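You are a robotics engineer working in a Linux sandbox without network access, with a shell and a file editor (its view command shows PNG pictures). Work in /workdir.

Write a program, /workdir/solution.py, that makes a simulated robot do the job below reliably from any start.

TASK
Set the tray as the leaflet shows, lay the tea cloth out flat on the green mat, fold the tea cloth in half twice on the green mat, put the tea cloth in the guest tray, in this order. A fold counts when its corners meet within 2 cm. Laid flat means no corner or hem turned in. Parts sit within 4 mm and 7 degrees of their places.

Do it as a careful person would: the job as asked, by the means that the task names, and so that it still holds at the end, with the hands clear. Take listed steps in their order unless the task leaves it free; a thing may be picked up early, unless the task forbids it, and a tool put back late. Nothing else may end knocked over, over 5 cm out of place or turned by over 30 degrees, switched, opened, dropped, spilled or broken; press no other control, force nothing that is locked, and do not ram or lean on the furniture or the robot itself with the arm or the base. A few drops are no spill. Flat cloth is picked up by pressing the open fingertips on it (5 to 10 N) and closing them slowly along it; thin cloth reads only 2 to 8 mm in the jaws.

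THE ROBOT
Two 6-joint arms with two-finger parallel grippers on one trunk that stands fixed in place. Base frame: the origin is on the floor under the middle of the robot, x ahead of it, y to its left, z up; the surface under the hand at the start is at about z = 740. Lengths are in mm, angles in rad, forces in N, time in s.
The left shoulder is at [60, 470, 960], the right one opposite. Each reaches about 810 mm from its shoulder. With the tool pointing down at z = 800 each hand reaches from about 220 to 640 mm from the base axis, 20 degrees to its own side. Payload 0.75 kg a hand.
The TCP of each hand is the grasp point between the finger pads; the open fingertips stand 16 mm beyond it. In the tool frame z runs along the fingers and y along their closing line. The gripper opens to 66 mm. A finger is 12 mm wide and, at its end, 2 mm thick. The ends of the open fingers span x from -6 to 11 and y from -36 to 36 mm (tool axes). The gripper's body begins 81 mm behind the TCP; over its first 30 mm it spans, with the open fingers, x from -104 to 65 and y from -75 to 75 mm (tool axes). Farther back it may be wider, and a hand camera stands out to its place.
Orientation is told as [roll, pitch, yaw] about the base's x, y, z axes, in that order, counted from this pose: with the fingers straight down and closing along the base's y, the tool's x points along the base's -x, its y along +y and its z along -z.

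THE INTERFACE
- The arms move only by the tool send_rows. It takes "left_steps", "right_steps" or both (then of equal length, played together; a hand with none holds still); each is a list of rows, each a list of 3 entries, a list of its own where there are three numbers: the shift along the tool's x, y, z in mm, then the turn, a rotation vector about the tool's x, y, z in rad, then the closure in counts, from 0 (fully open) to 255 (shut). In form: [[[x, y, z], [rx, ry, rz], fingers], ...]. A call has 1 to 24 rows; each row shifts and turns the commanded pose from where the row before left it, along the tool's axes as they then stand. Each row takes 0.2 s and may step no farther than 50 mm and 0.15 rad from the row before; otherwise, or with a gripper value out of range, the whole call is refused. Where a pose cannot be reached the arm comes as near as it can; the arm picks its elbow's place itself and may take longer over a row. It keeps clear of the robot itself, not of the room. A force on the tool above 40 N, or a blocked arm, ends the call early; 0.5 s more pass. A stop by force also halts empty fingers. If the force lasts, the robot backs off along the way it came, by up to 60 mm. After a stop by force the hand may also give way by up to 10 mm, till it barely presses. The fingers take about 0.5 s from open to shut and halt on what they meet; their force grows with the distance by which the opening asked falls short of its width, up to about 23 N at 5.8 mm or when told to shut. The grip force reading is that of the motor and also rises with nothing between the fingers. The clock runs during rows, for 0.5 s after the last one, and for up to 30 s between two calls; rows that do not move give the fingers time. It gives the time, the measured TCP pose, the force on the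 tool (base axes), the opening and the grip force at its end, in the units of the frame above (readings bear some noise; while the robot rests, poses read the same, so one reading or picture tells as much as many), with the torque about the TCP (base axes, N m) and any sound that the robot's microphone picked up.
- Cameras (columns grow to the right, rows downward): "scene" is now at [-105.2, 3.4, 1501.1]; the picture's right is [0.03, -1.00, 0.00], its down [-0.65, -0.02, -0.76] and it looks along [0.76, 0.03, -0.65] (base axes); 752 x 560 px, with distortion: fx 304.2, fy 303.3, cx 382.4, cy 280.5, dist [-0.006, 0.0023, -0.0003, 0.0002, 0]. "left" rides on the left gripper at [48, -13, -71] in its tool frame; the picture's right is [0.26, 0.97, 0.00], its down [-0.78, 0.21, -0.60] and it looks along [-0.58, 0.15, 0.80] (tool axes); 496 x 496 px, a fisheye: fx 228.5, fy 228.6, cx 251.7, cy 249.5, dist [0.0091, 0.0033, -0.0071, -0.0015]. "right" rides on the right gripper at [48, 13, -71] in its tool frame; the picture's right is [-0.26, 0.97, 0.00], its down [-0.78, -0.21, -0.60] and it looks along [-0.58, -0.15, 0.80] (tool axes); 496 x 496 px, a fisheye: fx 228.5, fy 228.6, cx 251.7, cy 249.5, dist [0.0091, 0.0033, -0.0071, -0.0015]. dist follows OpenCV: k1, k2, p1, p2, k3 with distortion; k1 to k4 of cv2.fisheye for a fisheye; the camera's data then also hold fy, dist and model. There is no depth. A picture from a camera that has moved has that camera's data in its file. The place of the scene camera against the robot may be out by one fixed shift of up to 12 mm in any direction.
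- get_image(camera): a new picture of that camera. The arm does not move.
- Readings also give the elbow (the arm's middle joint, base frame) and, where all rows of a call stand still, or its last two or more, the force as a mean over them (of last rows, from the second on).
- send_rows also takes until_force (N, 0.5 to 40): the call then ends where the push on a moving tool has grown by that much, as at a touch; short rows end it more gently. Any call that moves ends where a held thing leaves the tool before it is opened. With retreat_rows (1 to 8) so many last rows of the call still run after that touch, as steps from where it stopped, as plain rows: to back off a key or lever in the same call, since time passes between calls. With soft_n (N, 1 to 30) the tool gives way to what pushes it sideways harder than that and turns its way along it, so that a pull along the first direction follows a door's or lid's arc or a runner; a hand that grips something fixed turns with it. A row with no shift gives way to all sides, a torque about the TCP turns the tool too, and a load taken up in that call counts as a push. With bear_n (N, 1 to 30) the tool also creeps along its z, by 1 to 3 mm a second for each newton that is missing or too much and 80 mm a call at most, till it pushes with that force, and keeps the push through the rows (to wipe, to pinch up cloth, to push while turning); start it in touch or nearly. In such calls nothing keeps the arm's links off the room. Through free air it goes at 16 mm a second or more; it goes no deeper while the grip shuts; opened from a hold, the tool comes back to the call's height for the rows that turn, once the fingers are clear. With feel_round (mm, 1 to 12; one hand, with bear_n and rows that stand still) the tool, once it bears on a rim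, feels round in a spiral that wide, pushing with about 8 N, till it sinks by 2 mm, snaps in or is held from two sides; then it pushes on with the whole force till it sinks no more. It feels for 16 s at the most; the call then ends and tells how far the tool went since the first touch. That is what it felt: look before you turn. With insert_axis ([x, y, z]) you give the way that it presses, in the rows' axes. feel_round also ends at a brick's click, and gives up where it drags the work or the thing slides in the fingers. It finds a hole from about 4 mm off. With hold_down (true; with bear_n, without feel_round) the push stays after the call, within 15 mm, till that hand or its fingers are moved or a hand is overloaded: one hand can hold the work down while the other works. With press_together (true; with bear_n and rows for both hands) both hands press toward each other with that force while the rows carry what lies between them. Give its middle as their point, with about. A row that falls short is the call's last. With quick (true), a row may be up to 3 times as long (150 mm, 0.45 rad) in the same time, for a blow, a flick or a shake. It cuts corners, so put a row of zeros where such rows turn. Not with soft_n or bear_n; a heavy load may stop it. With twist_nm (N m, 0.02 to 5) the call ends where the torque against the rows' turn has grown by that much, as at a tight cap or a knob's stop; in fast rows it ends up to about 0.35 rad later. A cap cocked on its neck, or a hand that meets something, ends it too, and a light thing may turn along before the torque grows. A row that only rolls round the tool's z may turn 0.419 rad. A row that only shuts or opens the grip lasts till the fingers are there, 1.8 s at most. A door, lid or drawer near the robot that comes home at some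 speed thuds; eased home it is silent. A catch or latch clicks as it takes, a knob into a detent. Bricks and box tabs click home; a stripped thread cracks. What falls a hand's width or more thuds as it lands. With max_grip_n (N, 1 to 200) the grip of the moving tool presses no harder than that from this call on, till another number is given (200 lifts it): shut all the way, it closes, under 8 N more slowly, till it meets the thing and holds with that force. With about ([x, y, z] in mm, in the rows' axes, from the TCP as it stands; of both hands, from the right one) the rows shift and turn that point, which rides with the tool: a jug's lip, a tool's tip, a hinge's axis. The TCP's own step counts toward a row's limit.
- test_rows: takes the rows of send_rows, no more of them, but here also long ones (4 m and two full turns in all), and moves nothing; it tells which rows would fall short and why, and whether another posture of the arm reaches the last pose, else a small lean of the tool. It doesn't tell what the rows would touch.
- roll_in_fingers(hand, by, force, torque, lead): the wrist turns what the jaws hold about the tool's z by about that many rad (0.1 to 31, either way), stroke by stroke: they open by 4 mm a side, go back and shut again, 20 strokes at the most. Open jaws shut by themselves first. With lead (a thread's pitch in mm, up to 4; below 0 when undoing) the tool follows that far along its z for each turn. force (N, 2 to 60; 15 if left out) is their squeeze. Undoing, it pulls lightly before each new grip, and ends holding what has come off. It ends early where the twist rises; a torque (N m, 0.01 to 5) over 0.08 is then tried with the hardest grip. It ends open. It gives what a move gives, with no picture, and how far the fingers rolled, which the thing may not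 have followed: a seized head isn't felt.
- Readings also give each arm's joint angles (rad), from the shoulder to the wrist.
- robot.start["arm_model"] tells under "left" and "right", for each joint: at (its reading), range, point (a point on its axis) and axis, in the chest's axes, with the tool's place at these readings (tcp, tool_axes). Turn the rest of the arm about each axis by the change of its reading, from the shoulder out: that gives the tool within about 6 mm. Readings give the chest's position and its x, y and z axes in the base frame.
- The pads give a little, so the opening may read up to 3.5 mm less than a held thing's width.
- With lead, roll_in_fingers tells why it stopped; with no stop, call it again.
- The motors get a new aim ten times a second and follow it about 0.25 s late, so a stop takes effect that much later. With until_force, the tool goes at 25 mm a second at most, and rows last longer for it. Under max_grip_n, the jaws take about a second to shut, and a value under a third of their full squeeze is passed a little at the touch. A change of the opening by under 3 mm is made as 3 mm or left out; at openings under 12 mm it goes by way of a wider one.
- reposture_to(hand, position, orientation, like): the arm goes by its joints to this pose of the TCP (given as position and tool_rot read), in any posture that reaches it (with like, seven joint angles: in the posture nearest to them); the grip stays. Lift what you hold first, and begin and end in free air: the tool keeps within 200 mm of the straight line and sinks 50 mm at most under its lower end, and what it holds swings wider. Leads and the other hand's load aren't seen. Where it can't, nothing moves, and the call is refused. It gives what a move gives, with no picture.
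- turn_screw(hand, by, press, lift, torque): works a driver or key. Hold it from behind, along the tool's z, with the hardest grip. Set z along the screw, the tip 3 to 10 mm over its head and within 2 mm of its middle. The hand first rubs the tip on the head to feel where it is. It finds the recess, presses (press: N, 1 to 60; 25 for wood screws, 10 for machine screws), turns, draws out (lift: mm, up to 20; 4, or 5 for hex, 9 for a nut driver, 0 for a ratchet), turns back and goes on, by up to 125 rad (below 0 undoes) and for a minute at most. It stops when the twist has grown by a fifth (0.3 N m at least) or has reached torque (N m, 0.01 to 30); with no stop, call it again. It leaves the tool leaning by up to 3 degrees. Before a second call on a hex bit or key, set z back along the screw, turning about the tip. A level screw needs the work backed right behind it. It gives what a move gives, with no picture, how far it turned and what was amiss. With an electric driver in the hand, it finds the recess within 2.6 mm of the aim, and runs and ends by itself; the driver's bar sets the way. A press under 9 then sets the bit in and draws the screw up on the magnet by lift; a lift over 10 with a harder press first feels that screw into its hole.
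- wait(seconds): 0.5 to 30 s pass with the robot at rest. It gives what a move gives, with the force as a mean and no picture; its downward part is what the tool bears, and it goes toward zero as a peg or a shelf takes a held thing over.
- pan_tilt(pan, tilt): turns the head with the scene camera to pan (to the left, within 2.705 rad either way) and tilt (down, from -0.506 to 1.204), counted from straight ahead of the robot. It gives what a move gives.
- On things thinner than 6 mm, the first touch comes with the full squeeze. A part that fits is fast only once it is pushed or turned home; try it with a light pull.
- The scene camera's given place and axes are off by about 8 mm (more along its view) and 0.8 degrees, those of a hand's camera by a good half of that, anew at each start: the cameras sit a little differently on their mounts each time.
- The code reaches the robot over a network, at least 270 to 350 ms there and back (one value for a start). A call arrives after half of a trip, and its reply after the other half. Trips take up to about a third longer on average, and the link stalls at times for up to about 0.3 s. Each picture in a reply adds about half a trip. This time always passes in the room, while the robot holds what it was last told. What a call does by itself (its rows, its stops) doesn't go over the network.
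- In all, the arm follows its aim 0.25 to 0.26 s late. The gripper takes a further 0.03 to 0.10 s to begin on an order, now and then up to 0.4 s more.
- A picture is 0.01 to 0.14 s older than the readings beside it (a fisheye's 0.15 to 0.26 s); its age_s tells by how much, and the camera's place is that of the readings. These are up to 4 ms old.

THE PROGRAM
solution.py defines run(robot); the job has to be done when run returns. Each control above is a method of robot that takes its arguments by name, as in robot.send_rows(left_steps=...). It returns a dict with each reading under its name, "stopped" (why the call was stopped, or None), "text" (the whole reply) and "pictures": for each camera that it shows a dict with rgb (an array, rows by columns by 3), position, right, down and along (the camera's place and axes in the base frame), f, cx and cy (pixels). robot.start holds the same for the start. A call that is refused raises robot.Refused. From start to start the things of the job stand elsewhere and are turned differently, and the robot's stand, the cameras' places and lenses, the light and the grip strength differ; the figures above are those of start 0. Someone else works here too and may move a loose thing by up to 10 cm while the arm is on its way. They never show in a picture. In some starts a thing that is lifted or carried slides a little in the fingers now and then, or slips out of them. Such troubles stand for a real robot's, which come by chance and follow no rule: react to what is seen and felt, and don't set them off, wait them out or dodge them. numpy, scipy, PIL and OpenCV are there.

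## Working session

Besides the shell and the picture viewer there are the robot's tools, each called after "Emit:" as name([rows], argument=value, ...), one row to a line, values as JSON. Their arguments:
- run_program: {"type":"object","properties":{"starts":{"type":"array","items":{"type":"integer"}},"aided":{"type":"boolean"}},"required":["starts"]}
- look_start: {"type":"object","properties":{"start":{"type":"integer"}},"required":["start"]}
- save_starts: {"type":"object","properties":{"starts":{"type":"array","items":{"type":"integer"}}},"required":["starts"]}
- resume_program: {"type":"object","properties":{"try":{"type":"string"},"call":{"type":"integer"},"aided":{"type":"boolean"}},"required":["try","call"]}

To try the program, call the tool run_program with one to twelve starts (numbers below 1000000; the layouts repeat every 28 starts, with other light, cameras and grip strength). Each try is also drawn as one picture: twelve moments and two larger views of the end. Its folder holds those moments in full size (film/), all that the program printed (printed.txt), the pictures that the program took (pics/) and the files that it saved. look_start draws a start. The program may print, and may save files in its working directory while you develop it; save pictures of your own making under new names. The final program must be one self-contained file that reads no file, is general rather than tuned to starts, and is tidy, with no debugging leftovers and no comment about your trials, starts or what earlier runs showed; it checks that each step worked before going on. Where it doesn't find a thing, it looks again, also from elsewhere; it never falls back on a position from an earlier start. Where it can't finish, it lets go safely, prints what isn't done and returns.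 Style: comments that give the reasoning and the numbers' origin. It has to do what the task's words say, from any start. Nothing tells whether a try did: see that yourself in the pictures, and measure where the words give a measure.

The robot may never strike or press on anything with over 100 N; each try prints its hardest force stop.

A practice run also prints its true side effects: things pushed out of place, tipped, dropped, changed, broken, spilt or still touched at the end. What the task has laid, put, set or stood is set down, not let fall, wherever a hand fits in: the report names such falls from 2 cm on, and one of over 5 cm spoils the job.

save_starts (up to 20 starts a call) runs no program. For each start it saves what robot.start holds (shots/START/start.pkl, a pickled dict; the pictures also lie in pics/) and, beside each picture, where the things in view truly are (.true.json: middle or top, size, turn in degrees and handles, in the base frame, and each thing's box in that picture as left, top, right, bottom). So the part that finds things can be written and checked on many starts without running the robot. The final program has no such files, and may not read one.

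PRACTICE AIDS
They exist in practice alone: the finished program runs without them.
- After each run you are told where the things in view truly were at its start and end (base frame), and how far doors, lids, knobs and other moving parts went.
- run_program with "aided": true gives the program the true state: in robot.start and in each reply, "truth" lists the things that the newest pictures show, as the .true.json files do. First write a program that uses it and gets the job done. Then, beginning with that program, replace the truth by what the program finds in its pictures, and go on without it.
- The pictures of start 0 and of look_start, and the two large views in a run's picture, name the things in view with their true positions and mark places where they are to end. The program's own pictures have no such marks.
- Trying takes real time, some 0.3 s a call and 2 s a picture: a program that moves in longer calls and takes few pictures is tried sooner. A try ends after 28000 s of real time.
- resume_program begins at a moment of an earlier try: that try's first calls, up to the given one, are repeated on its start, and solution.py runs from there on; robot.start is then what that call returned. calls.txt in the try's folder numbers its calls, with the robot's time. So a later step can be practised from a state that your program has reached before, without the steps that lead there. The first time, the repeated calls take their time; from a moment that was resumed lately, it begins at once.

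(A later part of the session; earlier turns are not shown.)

```bash
cd /workdir && cat src/50_room.py src/70_seeing_cloth.py src/20_pictures.py
```

```text
# --------------------------------------------------------------- obstacles

BASKET_SIZE = np.array([180.0, 200.0])
BASKET_TOP = TABLE + 30.0
BASKET_FLOOR = TABLE + 5.0
LEAFLET_TOP = TABLE + 270.0
SPARE = {"basket": 7.0}     # known from the scene camera alone, and light enough to be swept away


# The gripper as boxes in its tool frame, from its silhouettes: the fingers' rails, the block
# on its stalk, the camera, the motor with the wrist.
HAND_BOXES = np.array([[[-38, -77, -112], [30, 77, -64]], [[-116, -30, -138], [-30, 30, -94]],
                       [[28, -28, -112], [66, 28, -55]], [[-42, -42, -235], [46, 42, -110]]]) - TIP
HAND_BODY = np.concatenate([np.stack(np.meshgrid(*(np.linspace(a, b, 2 + int((b - a) / 24)) for a, b in box.T)), -1)
                           .reshape(-1, 3) for box in HAND_BOXES])


def hand_points(opening):
    """Points all over a hand in its tool axes, counted from the fingertips' middle. A finger
    widens from 12 x 2 mm at its end to about 44 x 42 mm at the body."""
    fingers = [[x - TIP[0], s * (opening / 2 + y), -back] for back in (0, 8, 16, 26, 38, 52, 68, 84)
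               for x in (max(-1.5 - 0.38 * back, -22), 3.5, min(8.5 + 0.2 * back, 22))
               for y in (0, 2 + back / 2) for s in (-1, 1)]
    return np.concatenate([HAND_BODY, fingers])


def hands_apart(poses):
    """The gap between the two grippers at these poses."""
    if norm(poses[0][0] - poses[1][0]) > 450:
        return 100.0
    gaps = []
    for (position, axes), (other, other_axes) in (poses, poses[::-1]):
        points = ((position + hand_points(50.0) @ axes.T - other) @ other_axes)[:, None]
        beyond = np.maximum(HAND_BOXES[:, 0] - points, points - HAND_BOXES[:, 1])
        gaps.append((norm(np.maximum(beyond, 0)) + np.minimum(beyond.max(-1), 0)).min())
    return min(*gaps, 100.0)


class Room:
    """What stands on the table, each thing as an upright box with rounded corners."""

    def __init__(self):
        self.things = {}
        self.put("deck", (-130, 0, 0), (600, 1600), 845.0)     # the robot's own, as the hand cameras show it

    def put(self, name, place, size, top, rounding=0.0):
        self.things[name] = np.array(place, float), np.array(size) / 2 - rounding, top, rounding

    def beside(self, name, points):
        """How far points lie outside a thing, seen from above."""
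        if name not in self.things:
            return np.full(np.shape(points)[:-1], np.inf)
        place, half, _, rounding = self.things[name]
        beyond = abs(local(place, points)) - half
        return norm(np.maximum(beyond, 0)) + np.minimum(beyond.max(-1), 0) - rounding

    def distance(self, points, skip=()):
        """The least gap between any of the points and any thing."""
        return min((np.maximum(self.beside(name, points) - SPARE.get(name, 0), points[..., 2] - thing[2]).min()
                    for name, thing in self.things.items() if name not in skip), default=np.inf)

    def clearance(self, pose, opening, skip=()):
        """The gap that a hand leaves to the things, and its body to the table."""
        points = pose[0] + hand_points(opening) @ pose[1].T
        return min(self.distance(points, skip), points[:len(HAND_BODY), 2].min() - TABLE)

    def lift(self, points, skip=()):
        """How far points have to rise to pass 10 mm over all that lies within 12 mm of them."""
        return max(np.where(self.beside(name, points) < 12 + SPARE.get(name, 0), thing[2] + 10 - points[:, 2], 0).max()
                   for name, thing in self.things.items() if name not in skip)

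    def find_basket(self, scene, tray):
        """By its size. Cloth in it hides stretches of the rim, so it is also tried with the cloth."""
        plan = Plan(scene, (480, 100), (560, 1100), BASKET_TOP - 5, 2.0)
        elsewhere = (abs(local(tray, plan.grid)) < TRAY_SIZE / 2 + 30).all(-1) | (self.beside("leaflet", plan.grid) < 0)
        bamboo = opened(is_bamboo(plan.image) & ~elsewhere, 2)
        for mask in (bamboo, closed(bamboo | cloth_mask(plan), 3)):
            for outline in plan.blobs(mask, 1500):
                place, size = box_of(outline)
                within = (abs(local(place, plan.grid)) < size / 2).all(-1)
                if (abs(np.sort(size) - BASKET_SIZE) < 22).all() and bamboo[within].mean() > 0.05:
                    self.put("basket", place, np.maximum(size, BASKET_SIZE[np.argsort(size)]), BASKET_TOP, 25.0)
                    return

    def find_leaflet(self, scene, mat):
        """The leaflet leans back from its foot, which is the near border of the big pale patch."""
        plan = Plan(scene, mat[:2] + [290, 0], (320, 900), TABLE, 2.0)
        for outline in plan.blobs(opened(is_pale(plan.image), 3), 15000)[:1]:
            ys = np.unique(outline[:, 1])
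            xs = np.array([outline[outline[:, 1] == y, 0].min() for y in ys])
            half = len(ys) // 2
            slope = np.median((xs[half:2 * half] - xs[:half]) / (ys[half:2 * half] - ys[:half]))
            foot = np.median(xs - slope * ys)
            ends = np.percentile(ys[abs(xs - slope * ys - foot) < 12], [0, 100])
            place = np.array([foot + slope * ends.mean(), ends.mean(), -np.arctan(slope)])
            self.put("leaflet", np.r_[world(place, [90, 0]), place[2]], (180, np.ptp(ends) + 10), LEAFLET_TOP)


# -------------------------------------------------------- seeing the cloth

CLOTH = 300.0                       # the side of the square tea cloth
STRIPES = np.array([1, 3, 5]) / 6   # where its white stripes meet two of its hems


def cloth_mask(plan):
    """The blue parts and the stripes and sheen between them."""
    blue = opened(is_blue(plan.image), 3)
    beside = cv2.distanceTransform(np.uint8(~blue), cv2.DIST_L2, 3) * plan.scale < 7
    return opened(closed(blue, int(11 / plan.scale) | 1) | (beside & is_pale(plan.image, -0.17)), 3)


class Corner:
    """A tip of an outline: where it is, its angle, and which way the cloth lies from it."""

    def __init__(self, outline, index):
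        self.index, self.point = index, outline[index]
        arms = [outline[(index + s * np.arange(4, 17)) % len(outline)] for s in (-1, 1)]
        self.back, self.ahead = (unit(arm[-5:].mean(0) - arm[:5].mean(0)) for arm in arms)
        self.angle = (bearing(self.back) - bearing(self.ahead)) % (2 * np.pi)
        self.inward = heading(bearing(self.ahead) + self.angle / 2)
        # Blur rounds a tip off, and a turned-in tip is missing altogether: the gap between
        # the outline and the point where its two edges would meet tells which.
        a, b = (arm.mean(0) for arm in arms)
        along = np.linalg.lstsq(np.stack([self.back, -self.ahead], 1), b - a, rcond=None)[0][0]
        self.tip = a + along * self.back
        self.blunt = norm(outline - self.tip).min()
        if self.blunt > 6:
            self.tip = self.point


class Shape:
    """The cloth's outline on a level plane, counter-clockwise in steps of 2 mm."""
    STEP = 2.0

    def __init__(self, view, outline, z):
        self.view, self.z = view, z
        if cv2.contourArea(np.float32(outline), oriented=True) < 0:
            outline = outline[::-1]
        outline = sum(np.roll(outline, k, 0) for k in range(-2, 3)) / 5
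        ring = np.concatenate([outline, outline[:1]])
        run = np.r_[0, np.cumsum(norm(np.diff(ring, axis=0)))]
        self.outline = np.stack([np.interp(np.arange(0, run[-1], self.STEP), run, c) for c in ring.T], 1)
        self.area = area(self.outline)
        self.place, self.size = box_of(self.outline)
        back, ahead = (np.roll(self.outline, k, 0) - self.outline for k in (11, -11))
        angle = (bearing(back) - bearing(ahead)) % (2 * np.pi)
        sharpest = angle <= np.min([np.roll(angle, k) for k in range(-10, 11)], 0)
        self.corners = [Corner(self.outline, i) for i in np.flatnonzero(sharpest & (angle < 2.45))]
        for corner in self.corners:
            self._judge(corner)

    @classmethod
    def seen(cls, view, centre, size, z=TABLE + 2, scale=1.0, least_area=6000):
        plan = Plan(view, centre, size, z, scale)
        found = plan.blobs(cloth_mask(plan), least_area)
        return cls(view, found[0], z) if found else None

    def depth(self, points):
        """How far inside the outline points lie; negative outside."""
        ring = np.float32(self.outline)
        points = np.asarray(points, float)
        found = [cv2.pointPolygonTest(ring, tuple(p), True) for p in points.reshape(-1, 2)]
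        return np.reshape(found, points.shape[:-1])

    def edge(self, first, second):
        """The outline from one corner on to another."""
        count = (second.index - first.index) % len(self.outline)
        return np.roll(self.outline, -first.index, 0)[:count + 1]

    def _stripes(self, corner, way):
        """How far from a corner white stripes meet the outline, going on (1) or back (-1)."""
        steps = np.arange(9, 50)
        rim = self.outline[(corner.index + way * steps) % len(self.outline)]
        along = unit(np.roll(self.outline, -4, 0) - np.roll(self.outline, 4, 0))
        inward = left_of(along[(corner.index + way * steps) % len(self.outline)])
        red = np.mean([self.view.colours(at(rim + depth * inward, self.z))[:, 0] for depth in (10, 13, 16)], 0)
        # A stripe gives back about three times the red of the blue ground; sheen up to 1.5 times.
        peaks = (red > 1.6 * np.percentile(red, 40)) & (red >= np.roll(red, 1)) & (red >= np.roll(red, -1))
        return norm(rim[peaks] - corner.tip)

    def _judge(self, corner):
        """At a real corner a stripe meets one of the two hems a sixth of the side away, and none
        meets the other. striped says which (1 ahead, -1 back); it is 0 at the end of a fold."""
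        corner.striped = 0
        if 0.9 < corner.angle < 2.0:
            ahead, back = self._stripes(corner, 1), self._stripes(corner, -1)
            for way, these, others in ((1, ahead, back), (-1, back, ahead)):
                if len(these) and (abs(these - STRIPES[0] * CLOTH) < 13).all() and not (others < 75).any():
                    corner.striped = way

    def hem(self, first, second):
        """Whether the outline from one corner to the next could be one whole hem."""
        length = self.STEP * (len(self.edge(first, second)) - 1)
        return 0.8 * CLOTH < length < 1.1 * CLOTH and norm(first.tip - second.tip) > 0.85 * length

    def nearest(self, point, within=np.inf):
        """The corner nearest to a point; None if there is none so near."""
        near = [corner for corner in self.corners if norm(corner.tip - point) < within]
        return min(near, key=lambda corner: norm(corner.tip - point), default=None)

    def outmost(self, way, point, within):
        """The outline's farthest point along `way` among those near point."""
        near = self.outline[norm(self.outline - point) < within]
        if not len(near):
            raise Trouble("the tea cloth is not where it should be")
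        return near[np.argmax(near @ way)]

    def inside(self, point, way, depth):
        """The spot on the line through point along `way` where it has entered the cloth by depth."""
        line = point + np.arange(-40.0, 60.0)[:, None] * way
        return line[np.argmax(self.depth(line) > 0)] + depth * way

    def chords(self, across):
        """Cuts through the outline along `across`, clear of its two sides: their ends, (n, 2, 2)."""
        s, t = self.outline @ across, self.outline @ left_of(across)
        stations = np.linspace(t.min() + 30, t.max() - 30, 12)
        ends = np.array([[s[near].min(), s[near].max()] for near in abs(t - stations[:, None]) < self.STEP])
        return ends[..., None] * across + stations[:, None, None] * left_of(across)

    def halving(self, across, insets):
        """The two ends, right one first, of the line that halves the cloth along about `across`,
        so far inside the outline. It is square to the two edges that it crosses."""
        middles = self.chords(left_of(across)).mean(1)
        across = unit(middles[:6].mean(0) - middles[6:].mean(0))
        middle = np.median(self.chords(across).mean(1) @ across)
        edges = self.chords(left_of(across))[4:8].mean(0)
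        edges += (middle - edges @ across)[:, None] * across
        return edges + np.array([[insets[0]], [-insets[1]]]) * left_of(across)

    def square(self):
        """The four corners, counter-clockwise from the near right, if the cloth lies open with
        no more than ripples in it; else None."""
        corners = [self.nearest(point, 60) for point in rectangle(self.place, self.size)]
        if all(corners) and self.area > 0.75 * CLOTH ** 2 and all(
                first.angle < 2.0 and self.hem(first, second) for first, second in zip(corners, corners[1:] + corners)):
            return corners
        return None


def square_place(tips):
    """The place (x, y, yaw) of the square that fits four tips best."""
    centre, model = tips.mean(0), rectangle(np.zeros(3), (1, 1))
    return np.r_[centre, np.arctan2((left_of(model) * (tips - centre)).sum(), (model * (tips - centre)).sum())]

# ---------------------------------------------------------------- pictures

def sample(image, pixels):
    """Image values at any array of (column, row) positions; zero outside."""
    pixels = np.asarray(pixels, np.float32)
    flat = pixels.reshape(-1, 2)
    padded = np.concatenate([flat, np.zeros((-len(flat) % 500 or 500, 2), np.float32)]).reshape(-1, 500, 2)
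    values = cv2.remap(image, padded[..., 0], padded[..., 1], cv2.INTER_LINEAR)
    return values.reshape(-1, *image.shape[2:])[:len(flat)].reshape(*pixels.shape[:-1], *image.shape[2:])


class View:
    """A picture with its lens. position and axes begin as the robot gives them and
    are then replaced by the calibrated ones."""

    def __init__(self, name, shot):
        self.name = name
        self.image = cv2.GaussianBlur(np.asarray(shot["rgb"], np.float32), (0, 0), 0.7)
        self.position = self.given_position = np.array(shot["position"], float)
        axes = np.stack([shot["right"], shot["down"], shot["along"]], 1)
        self.axes = self.given_axes = turn(turn_of(axes))
        self.centre = np.array([shot["cx"], shot["cy"]])
        self.focal = np.array([shot["f"], shot.get("fy", shot["f"])])
        self.fisheye = shot.get("model") == "fisheye"
        self.k = np.array(shot.get("dist", np.zeros(5)), float)
        if name in HANDS:
            shift, mount = MOUNT[name]
            tool = self.axes @ mount.T
            self.joints = inverse(name, self.position - tool @ shift, tool)

    def _stretch(self, t):
        """Radial factor of the lens at angle (fisheye) or tangent t."""
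        k, t2 = self.k, t * t
        if self.fisheye:
            return 1 + t2 * (k[0] + t2 * (k[1] + t2 * (k[2] + t2 * k[3])))
        return 1 + t2 * (k[0] + t2 * (k[1] + t2 * k[4]))

    def project(self, points):
        p = (np.asarray(points, float) - self.position) @ self.axes
        r = norm(p[..., :2]) + 1e-9
        t = np.minimum(np.arctan2(r, p[..., 2]), 1.4)
        t = t if self.fisheye else np.minimum(np.tan(t), 2.5)
        return self.centre + self.focal * p[..., :2] * (t * self._stretch(t) / r)[..., None]

    def rays(self, pixels):
        """Unit rays through pixels, in the camera's axes."""
        p = (np.asarray(pixels, float) - self.centre) / self.focal
        r = norm(p) + 1e-9
        t = r
        for _ in range(5):
            t = r / self._stretch(t)
        t = t if self.fisheye else np.arctan(t)
        return at(p * (np.sin(t) / r)[..., None], np.cos(t))

    def on_plane(self, pixels, z):
        rays = self.rays(pixels) @ self.axes.T
        return self.position + rays * ((z - self.position[2]) / np.minimum(rays[..., 2], -1e-3))[..., None]

    def colours(self, points):
        return sample(self.image, self.project(points))


class Plan:
    """A view redrawn from straight above on the level plane z; rows run along x."""

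    def __init__(self, view, centre, size, z, scale):
        self.scale = scale
        self.origin = np.asarray(centre, float)[:2] - np.asarray(size) / 2
        rows, columns = (np.broadcast_to(size, 2) / scale).astype(int)
        self.grid = self.origin + scale * np.moveaxis(np.mgrid[:rows, :columns], 0, -1)
        self.image = view.colours(at(self.grid, z))

    def blobs(self, mask, least_area):
        """Outlines (mm) of the mask's patches of at least that many mm2, largest first."""
        found = cv2.findContours(mask.astype(np.uint8), cv2.RETR_EXTERNAL, cv2.CHAIN_APPROX_NONE)[0]
        found = [c for c in found if cv2.contourArea(c) * self.scale ** 2 >= least_area]
        found.sort(key=cv2.contourArea, reverse=True)
        return [self.origin + self.scale * c[:, 0, ::-1] for c in found]


def area(outline):
    return cv2.contourArea(np.asarray(outline, np.float32))


def opened(mask, size):
    kernel = cv2.getStructuringElement(cv2.MORPH_ELLIPSE, (size, size))
    return cv2.morphologyEx(mask.astype(np.uint8), cv2.MORPH_OPEN, kernel) > 0


def closed(mask, size):
    kernel = cv2.getStructuringElement(cv2.MORPH_ELLIPSE, (size, size))
    return cv2.morphologyEx(mask.astype(np.uint8), cv2.MORPH_CLOSE, kernel) > 0


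# Surfaces are told apart by a = log(G/R) and b = log(B/G), which shadows and exposure
# leave alone. Their usual (a, b): mat (0.17, -0.40), table (-0.11, -0.30), wood (-0.40,
# -0.70), cloth (0.15, 0.30). The limits lie between these and allow for colour casts.

MAT_COLOUR = np.array([89.0, 106.0, 70.0])      # each camera's gains make the mat look so


def chroma(image):
    logs = np.log(image + 3.0)
    return logs[..., 1] - logs[..., 0], logs[..., 2] - logs[..., 1]


def is_mat(image):
    a, b = chroma(image)
    return (a > 0.06) & (a < 0.3) & (b < -0.22) & (image[..., 1] > 30)


def is_table(image):
    a, b = chroma(image)
    return (a < -0.02) & (a > -0.21) & (b < -0.15) & (b > -0.46) & (image[..., 0] > 70)


def is_wood(image):
    a, b = chroma(image)
    return (a < -0.24) & (b < -0.42) & (image[..., 0] > 45)


def is_blue(image):
    return (chroma(image)[1] > 0.06) & (image[..., 2] > image[..., 0] + 7)


def is_pale(image, limit=-0.25):
    """Less yellow than table, mat and wood: paper, china, the cloth's stripes and sheen."""
    return (chroma(image)[1] > limit) & (image.max(-1) > 45)


def is_bamboo(image):
    a, b = chroma(image)
    return (a < -0.1) & (a > -0.6) & (b < -0.52) & (image[..., 0] > 45)


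def is_finger(image):
    return image.max(-1) < 42


def is_lit(image):
    return image.max(-1) > 60


def border(image, inside, outside, gap=4):
    """Sub-pixel points where one kind of surface gives way to another, with outward normals."""
    found = cv2.findContours(opened(inside(image), 3).astype(np.uint8), cv2.RETR_LIST, cv2.CHAIN_APPROX_NONE)[0]
    found = [c[:, 0].astype(float) for c in found if len(c) > 60]
    if not found:
        return np.zeros((0, 2)), np.zeros((0, 2))
    points = np.concatenate([c[::2] for c in found])
    along = np.concatenate([(np.roll(c, -4, 0) - np.roll(c, 4, 0))[::2] for c in found])
    normals = unit(along[:, ::-1] * [-1, 1])
    steps = np.arange(-gap, gap + 1.01, 0.5)
    cuts = sample(image, points[:, None] + steps[:, None] * normals[:, None])
    clean = inside(cuts[:, :2]).all(1) & outside(cuts[:, -2:]).all(1)
    points, normals, cuts = points[clean], normals[clean], cuts[clean]
    change = cuts[:, -1] - cuts[:, 0]
    share = np.einsum("nsk,nk->ns", cuts - cuts[:, :1], change) / (change ** 2).sum(1)[:, None]
    offsets = steps[-1] - 0.5 * (np.clip(share, 0, 1).sum(1) - 0.5)
    return points + offsets[:, None] * normals, normals
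```

```bash
cd /workdir && cat src/65_setting.py src/60_seeing_parts.py
```

```text
# -------------------------------------------------------- setting the tray
# The parts stand on the left and the tray on the right, and neither hand reaches both. So the
# left hand sets each part on the mat, and the right hand takes it from there.

# In the tray's axes, as the hand cameras show them. Each leaves its part 1.3 mm of play.
RECESS = {BOWL: np.array([100.0, 48.5]), MUG: np.array([100.0, -48.5])}
RECESS_DEPTH = 6.0          # down to the tray's floor
# What a part goes into, and how deep.
RESTS_IN = {INFUSER: (MUG, 40.0), LID: (INFUSER, 6.0)}
TWISTS = (0.0, 0.3, -0.3, 0.6, -0.6, 0.9, -0.9, 1.25, -1.25, 1.6, -1.6)
NUDGES = np.concatenate([np.zeros((1, 2)), 1.7 * heading(np.arange(6) * np.pi / 3),
                         3.2 * heading(np.arange(10) * np.pi / 5)])


class Setting:

    def __init__(self, arms, room):
        self.arms, self.room = arms, room
        self.mat, self.tray = arms.calibration.value["mat"], arms.calibration.value["tray"]
        self.spots = {}         # where each part was last seen
        self.done = []          # the parts that sit in their places
        self.in_vain = []       # spots that looked like a part from afar only
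        self.way_back = []      # the poses by which a held part has come

    # ---- finding them

    def note(self, part, spot):
        self.spots[part] = spot
        self.room.put(part.name, at(spot, 0.0), (PART_WIDTH + 2,) * 2, spot[2] + part.height, PART_WIDTH / 2)

    def forget(self, part):
        self.spots.pop(part, None)
        self.room.things.pop(part.name, None)

    def look_round(self, view, centre, size):
        """Note the loose parts that a picture shows in that area. Returns them."""
        spots = Plan(view, centre, size, TABLE, 4.0).grid.reshape(-1, 2)
        spots = spots[self.room.beside("leaflet", spots) > 20]
        for spot in self.in_vain + [self.spots[part] for part in self.done]:
            spots = spots[norm(spots - spot[:2]) > 25]
        spots = at(spots, np.where(self.room.beside("tray", spots) < 0, TRAY_FLOOR, TABLE))
        found = {part: part.find(view, spots) for part in PARTS if part not in self.done}
        found = {part: spot for part, spot in found.items() if spot is not None}
        for part, spot in found.items():
            self.note(part, spot)
        return found

    def follow_tray(self, view):
        """The parts that sit in the tray have moved with it."""
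        before = self.tray.copy()
        self.arms.calibration.follow_tray(view)
        self.room.put("tray", self.tray, TRAY_SIZE, TRAY_TOP)
        for part in self.done:
            self.note(part, at(world(self.tray, local(before, self.spots[part])), self.spots[part][2]))

    def survey(self, wanted):
        self.arms.park()
        scene = self.arms.look("scene")
        self.follow_tray(scene)
        self.room.find_leaflet(scene, self.mat)
        self.room.find_basket(scene, self.tray)
        if wanted in self.look_round(scene, (530, 0), (620, 1300)):
            return
        # Something may hide it from the head, so the hands look from above.
        for hand, x, y in (("left", 450, 250), ("left", 480, 450), ("left", 420, 50), ("right", 420, -120), ("right", 480, -380)):
            pose = self.arms.reaching(hand, np.array([x, y, 920.0]), 0.0, 0.3)
            if pose and self.room.clearance(pose, FULL_OPEN) > 20:
                self.arms.move({hand: pose}, opening=FULL_OPEN)
                self.arms.grip([hand], [FULL_OPEN])
                found = self.look_round(self.arms.look(hand), (x + 80, y), (500, 400))
                self.arms.park([hand])
                if wanted in found:
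                    return
        self.forget(wanted)
        raise Trouble("the %s was not found standing upright" % wanted.name)

    # ---- planning

    def holding(self, hand, part, spot, tilt, margin, skip=()):
        """A pose in which the hand holds a part at that spot, or None. The tilt is about the
        closing line, so the pads stay parallel to the part's wall."""
        for twist in TWISTS:
            axes = tool_axes(bearing(spot - SHOULDER[hand]) + twist, tilt)
            pose = spot + (part.tips + 8) * UP + 8 * axes[:, 2], axes
            if self.arms.reaches(hand, pose) and self.arms.joints(hand, (pose[0] + 45 * UP, axes)) is not None \
                    and self.room.clearance(pose, part.span, [part.name, *skip]) > margin:
                return pose
        return None

    def plan(self, hand, part, goal, skip=()):
        """The poses at which to take a part and to set it at goal, equally tilted; or None."""
        for margin in (12, 6, 2):
            for tilt in np.arange(0, 0.9, 0.04):
                there = self.holding(hand, part, goal, tilt, margin, skip)
                here = there and self.holding(hand, part, self.spots[part], tilt, margin, ["tray"])
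                if here:
                    return here, there
        return None

    def relay_spot(self, part):
        """A free spot on the mat that both hands reach, as far to the left as the right one does upright."""
        spots = at(np.mgrid[340:500:20, -200:40:20].reshape(2, -1).T, TABLE)
        for spot in sorted(spots, key=lambda spot: norm(spot[:2] - [400, -30])):
            if (abs(local(self.mat, spot)) < MAT_SIZE / 2 - 30).all() and self.room.distance(spot, [part.name]) > 75:
                return spot
        raise Trouble("there is no room on the mat for the %s" % part.name)

    def route(self, hand, part, start, end):
        """Poses between two that keep a held part as low as the things on the way allow:
        if it slips, it lands on its foot."""
        foot = (self.spots[part] + at(PART_WIDTH / 2 * heading(ALL_ROUND), 0.0) - start[0]) @ start[1]
        points = np.concatenate([hand_points(part.width), foot])
        line = (end[0] - start[0])[:2]
        routes = []
        for share, aside in [(0.5, 0)] + [(s, a) for s in (0.15, 0.4, 0.7) for a in (-150, -100, -50, 50, 100, 150)]:
            corners = np.array([start[0][:2], start[0][:2] + share * line + aside * left_of(unit(line)), end[0][:2]])
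            run = np.r_[0, np.cumsum(norm(np.diff(corners, axis=0)))]
            steps = np.linspace(0, run[-1], 2 + int(run[-1] / 22))
            poses = [(at([np.interp(step, run, c) for c in corners.T], start[0][2] + 10),
                      about_z(step / (run[-1] + 1e-9) * wrap(yaw_of(end[1]) - yaw_of(start[1]))) @ start[1]) for step in steps]
            lifts = np.array([self.room.lift(point + points @ axes.T, [part.name]) for point, axes in poses])
            lifts = np.max([lifts, np.r_[lifts[1:], 0], np.r_[0, lifts[:-1]]], 0)
            path = [self.arms.swung(hand, point + lift * UP, axes, most=0.25) for (point, axes), lift in zip(poses, lifts)]
            if all(path):
                routes.append((run[-1] + lifts.sum() / 2 + 2 * lifts.max(), path))
        if not routes:
            raise Trouble("there is no way for the %s" % part.name)
        return min(routes, key=lambda route: route[0])[1]

    # ---- moving them

    def hover(self, hand, pose, top):
        """Look down from just above a pose, at something whose top is so high."""
        arms, (point, axes) = self.arms, pose
        poses = [arms.swung(hand, at(point, z), axes) for z in (max(top + 30, 880.0), top + 30)]
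        if norm((arms.pose(hand)[0] - point)[:2]) < 20:
            poses = poses[1:]
        elif arms.pose(hand)[0][2] < 870:
            poses.insert(0, arms.swung(hand, at(arms.pose(hand)[0], 880.0), arms.pose(hand)[1]))
        if not poses[-1]:
            raise Trouble("the %s hand can't reach %s" % (hand, point.round()))
        arms.move({hand: [pose for pose in poses if pose]}, opening=FULL_OPEN)
        arms.grip([hand], [FULL_OPEN])
        return arms.look(hand)

    def take(self, hand, part, goal, skip=()):
        """Grip a part so that it can be set at goal. Returns the pose for that."""
        arms = self.arms
        for _ in range(3):
            poses = self.plan(hand, part, goal, skip)
            if poses is None:
                raise Trouble("the %s is out of reach" % part.name)
            believed = self.spots[part]
            view = self.hover(hand, poses[0], believed[2] + part.height)
            found = part.measure(view, believed)
            if found:
                break
            # It may have been moved meanwhile.
            if part not in self.look_round(view, believed, (300, 300)):
                raise Trouble("the %s is not where it was" % part.name)
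        else:
            self.in_vain.append(believed)
            raise Trouble("the %s's rim is not to be seen" % part.name)
        spot = found[0]
        self.note(part, spot)
        point, axes = arms.swung(hand, poses[0][0] + spot - believed, poses[0][1], most=0.1) or poses[0]
        # First a little way only: a fingertip that meets the rim then presses lightly.
        over = spot[2] + part.height
        arms.move({hand: (at(point, over + 5), axes)}, 14, opening=part.span)
        arms.centre({hand: point})
        arms.move({hand: (at(point, max(over - 6, point[2])), axes)}, SLOW)
        if arms.pose(hand)[0][2] > over - 1.5:
            raise Trouble("a finger has met the %s's rim" % part.name)
        if over - 7 > point[2]:
            arms.move({hand: (point, axes)}, SLOW)
        self.way_back = [(point, axes)]
        arms.grip([hand], [part.width + 2, 0])
        self.check_grip(hand, part)
        return poses[1]

    def check_grip(self, hand, part):
        if not -7 < self.arms.opening[hand] - part.width < 3:
            raise Trouble("the %s is not in the %s hand" % (part.name, hand))

    def in_hand(self, hand, part, held):
        """A part's spot in the tool's axes as the hand camera shows it; None if it doesn't."""
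        self.arms.grip([hand], [0])
        point, axes = self.arms.pose(hand)
        found = part.measure(self.arms.look(hand), point + axes @ held, rise=6.0)
        return found and (found[0] - point) @ axes

    def carry(self, hand, part, end):
        """Bring a part just gripped over the pose `end`. Returns its spot in the tool's axes."""
        point, axes = start = self.arms.pose(hand)
        held = (self.spots[part] - point) @ axes * [1, 0, 1]    # the jaws have centred it
        before = self.in_hand(hand, part, held)
        path = self.route(hand, part, start, end)
        self.way_back += path
        self.arms.move({hand: path[0]}, SLOW)
        self.check_grip(hand, part)
        self.arms.move({hand: path[1:]}, STEADY)
        self.check_grip(hand, part)
        # It may have slid in the fingers. So close, the rim is measured with a bias; the change has none.
        after = self.in_hand(hand, part, held)
        if before is not None and after is not None and norm(after - before) > 1.5:
            held += (after - before) * [1, 0, 1]
        return held

    def release(self, hand, part, spot):
        """Open, and rise till the hand camera has the part in view."""
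        self.arms.grip([hand], [part.span])
        self.way_back = []
        self.note(part, spot)
        point, axes = self.arms.pose(hand)
        self.arms.shift([hand], lambda axes: [(spot[2] + part.height + rise - point[2]) * UP for rise in (5, 30)], 12)

    def relay(self, hand, part):
        spot = self.relay_spot(part)
        _, axes = end = self.take(hand, part, spot)
        held = self.carry(hand, part, end)
        self.arms.move({hand: (spot - axes @ held - 1.5 * UP, axes)}, 5, free=False)
        self.release(hand, part, spot)

    def seat_of(self, part):
        """The spot at which a part belongs, how deep it sinks in there, and the things under it."""
        if part in RECESS:
            return at(world(self.tray, RECESS[part]), TRAY_FLOOR), RECESS_DEPTH, ["tray"]
        below, depth = RESTS_IN[part]
        return self.spots[below] + (below.height - depth) * UP, depth, ["tray", MUG.name, INFUSER.name]

    def sits(self, part, view):
        """Whether a picture shows a part in its place. Left on a recess's edge, it is 3 mm too
        high at least, and leans by 9 degrees."""
        self.follow_tray(view)
        goal = self.seat_of(part)[0]
        found = part.measure(view, goal, rise=6.0, lean=0.2)
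        if found and norm((found[0] - goal)[:2]) < 3.5 and found[0][2] - goal[2] < 2 and found[1] < 0.08:
            self.note(part, at(found[0], goal[2]))
            return True
        return False

    def seat(self, part, pose):
        """Set a part in its place, where the hand will have that pose. Returns whether it sits."""
        arms, hand = self.arms, "right"
        goal, depth, below = self.seat_of(part)
        self.follow_tray(self.hover(hand, pose, max(goal[2] + depth, TRAY_TOP + 30)))
        goal = self.seat_of(part)[0]
        _, axes = end = self.take(hand, part, goal, below)
        held = self.carry(hand, part, end)

        def lower(xy, height, **options):
            """Take the part's underside to that height over its seat. Returns how far it stays above that."""
            arms.move({hand: (at(xy, goal[2] + height) - axes @ held, axes)}, 4, **options)
            point, turned = arms.pose(hand)
            return (point + turned @ held)[2] - goal[2] - height

        # Sliding it in under load would shift the tray, so it is lifted between the tries.
        for nudge in NUDGES[:TRIES]:
            xy = goal[:2] + nudge
            if nudge.any():
                lower(xy, depth + 8)
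            lower(xy, depth + 2.5)
            arms.centre({hand: xy}, held, 0.4)
            if lower(xy, depth - 6, free=False) < 3:
                break
            self.check_grip(hand, part)
        else:
            raise Trouble("the %s would not go into its place" % part.name)
        if depth > 8:
            lower(xy, 0.0, free=False)
        self.release(hand, part, goal)
        arms.grip([hand], [FULL_OPEN])
        return self.sits(part, arms.look(hand))

    def recover(self, trouble):
        """Take a part that is still held back the way it came, and free the hands."""
        print("trying again:", trouble)
        arms = self.arms
        for hand in HANDS:
            if self.way_back and arms.closure[hand] == 255 and arms.opening[hand] > 8:
                here = np.argmin([norm((point - arms.pose(hand)[0])[:2]) for point, _ in self.way_back[::-1]])
                with suppress(Trouble):
                    arms.move({hand: self.way_back[::-1][here:]}, 12, free=False)
            with suppress(Trouble):
                arms.grip([hand], [FULL_OPEN])
                if arms.pose(hand)[0][2] < 860:
                    arms.shift([hand], lambda axes: [60 * UP], 12)
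        self.way_back = []

    def step(self, part):
        """Look, and bring a part one step nearer to its place. Returns whether it sits there."""
        self.survey(part)
        goal, _, below = self.seat_of(part)
        poses = self.plan("right", part, goal, below)
        if poses and part in RECESS and self.room.beside("tray", self.spots[part]) < 0:
            self.relay("right", part)       # it may lean there, and would keep that in the fingers
        elif poses:
            return self.seat(part, poses[1])
        else:
            # If others stand in its way, the nearest of them goes to the mat first.
            loose = sorted((p for p in self.spots if p not in self.done), key=lambda p: norm(self.spots[p] - self.spots[part]))
            self.relay("left", next((p for p in loose if self.plan("left", p, self.relay_spot(p))), part))
        return False

    def set_tray(self):
        for part in PARTS:
            for _ in range(9):
                try:
                    if self.step(part):
                        self.done.append(part)
                        break
                except Trouble as trouble:
                    self.recover(trouble)
            else:
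                raise Trouble("the %s is not in its place" % part.name)


TRIES = 17


# ------------------------------------------------------ seeing the tray's parts
# All four parts are round and 56 mm wide. A part's spot is the middle of its underside.

PART_WIDTH = 56.0
ALL_ROUND = np.arange(12) * np.pi / 6       # bearings, counted from the line of sight
NEAR_SIDE = np.pi + np.array([-0.7, -0.35, 0.0, 0.35, 0.7])
FAR_SIDE = np.linspace(-1.6, 1.6, 7)


def greenness(colours):
    return chroma(colours)[0]


def redness(colours):
    return -chroma(colours)[0]


def darkness(colours):
    return -np.log(colours.sum(-1) + 9)


def is_grey(colours):
    a, b = chroma(colours)
    return (abs(a + 0.05) < 0.11) & (a + b > -0.39) & (b < 0) & (colours[..., 0] > 35)


def is_teal(colours):
    a, b = chroma(colours)
    return (a > 0.15) & (a + b > -0.15) & (b < -0.1) & (colours[..., 1] > 45)


def is_red(colours):
    return (redness(colours) > 0.56) & (colours[..., 0] > 25)


# Each of these rates from 0 to 1 how much spots look like one part. see(radius, height, bearings)
# gives the colours round them.

def like_bowl(see):
    return is_red(see(19, 30)).mean(-1) - is_red(see(37, 30, FAR_SIDE)).mean(-1)


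def like_mug(see):
    inside, beyond = see(16, 74), see(35, 74, FAR_SIDE)
    stands_out = abs(np.log((beyond + 3) / (inside.mean(-2, keepdims=True) + 3))).max(-1) > 0.2
    wall = (greenness(see(28, 62, NEAR_SIDE)) > 0.06).mean(-1)
    shaded = is_grey(inside) & (inside[..., 1] < 105)       # the leaflet is as grey, but lighter
    return shaded.mean(-1) * wall * stands_out.mean(-1) * (1 - like_infuser(see))


def like_infuser(see):
    hole, flange = see(12, 49), see(24, 49)
    contrast = darkness(hole).mean(-1, keepdims=True) - darkness(flange)
    return is_pale(hole, -0.36).mean(-1) * (np.clip(contrast / 0.35, 0, 1) * is_grey(flange)).mean(-1) ** 2


def like_lid(see):
    return is_teal(see(18, 12)).mean(-1) - is_teal(see(37, 12)).mean(-1)


class Part:
    """height: of the whole. rim, radius: the height and size of its clearest circle, across which
    `shade` falls outward; wall: how far that shade goes on down its outside. tips, width: where
    the fingertips hold it, and how wide it is there."""

    def __init__(self, name, like, height, rim, radius, shade, wall, tips, width):
        self.name, self.like, self.height = name, like, height
        self.rim, self.radius, self.shade, self.wall = rim, radius, shade, wall
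        self.tips, self.width, self.span = tips, width, min(width + 24, FULL_OPEN)

    def find(self, view, spots):
        """The one of these spots at which the picture shows this part, or None."""
        sight = bearing(spots - view.position)

        def see(radius, height, bearings=ALL_ROUND):
            return view.colours(spots[:, None] + at(radius * heading(sight[:, None] + bearings), height))

        rating = self.like(see)
        if not len(spots) or rating.max() < 0.6:
            return None
        near = (norm(spots - spots[rating.argmax()]) < 20) & (rating > 0.85 * rating.max())
        return spots[near].mean(0)

    def measure(self, view, spot, rise=1.0, lean=0.02):
        """The spot made exact by the rim in a close picture, and how far the part leans; None if no
        such rim is there. rise and lean say how far it may be from standing upright at the height given."""
        outward = heading(np.arange(72) * np.pi / 36)

        def falls(rim, steps):
            """How much the shade falls outward at so many mm from the rim; nil where a finger hides it."""
            rim = rim - self.wall * UP * (((view.position - rim)[..., :2] * outward).sum(-1, keepdims=True) > 0)
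            outer, inner = (view.colours(rim + at((steps + s) * outward, 0.0)) for s in (1.0, -1.0))
            return (self.shade(inner) - self.shade(outer)) * (outer.max(-1) > 30)

        ring = spot + at(self.radius * outward, self.rim)
        shifts = at(np.mgrid[-15:16:1.5, -15:16:1.5].reshape(2, -1).T, 0.0)
        # x, y, z and the two slopes of the rim, and how far each may be from what was given.
        fit = np.r_[shifts[np.clip(falls(ring + shifts[:, None], 0.0), -0.1, 0.2).sum(1).argmax()], 0, 0]
        spread = np.array([50, 50, rise, lean, lean])
        for reach in (3.5, 3.0, 2.0, 2.0):
            rim = ring + fit[:3] + self.radius * (outward @ fit[3:])[:, None] * UP
            steps = np.arange(-reach, reach + 0.1, 0.25)
            fall = falls(rim, steps[:, None, None])
            weight = np.clip(fall - 0.6 * fall.max(0), 0, None) + 1e-9
            miss = steps @ weight / weight.sum(0)
            # A rim that is higher shows farther from the camera on this level.
            slant = ((rim - view.position)[:, :2] * outward).sum(1) / (view.position[2] - rim[:, 2])
            levers = np.c_[outward, slant, self.radius * slant[:, None] * outward] * spread
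            change = np.zeros(5)
            for _ in range(6):
                left = miss - levers @ change
                # Neighbouring points share their errors, so each counts for little.
                weight = (fall.max(0) > 0.06) / (1 + (left / 0.5) ** 2) / 3
                change = np.linalg.solve(levers.T * weight @ levers + np.eye(5), levers.T * weight @ miss - fit / spread)
            fit += change * spread
        self.inliers = ((abs(left) < 0.7) & (weight > 0)).sum()
        return (spot + fit[:3], norm(fit[3:])) if self.inliers > 30 else None


BOWL = Part("drip bowl", like_bowl, 30.0, 30.0, 25.0, darkness, 0.0, 15.0, 56.0)
MUG = Part("tea mug", like_mug, 74.0, 74.0, 25.5, redness, 0.0, 50.0, 56.0)
INFUSER = Part("tea infuser", like_infuser, 49.0, 49.0, 19.5, darkness, 0.0, 39.0, 56.0)
LID = Part("mug lid", like_lid, 28.0, 12.0, 28.0, greenness, 6.0, 14.5, 16.0)
PARTS = (BOWL, MUG, INFUSER, LID)       # in the leaflet's order
```

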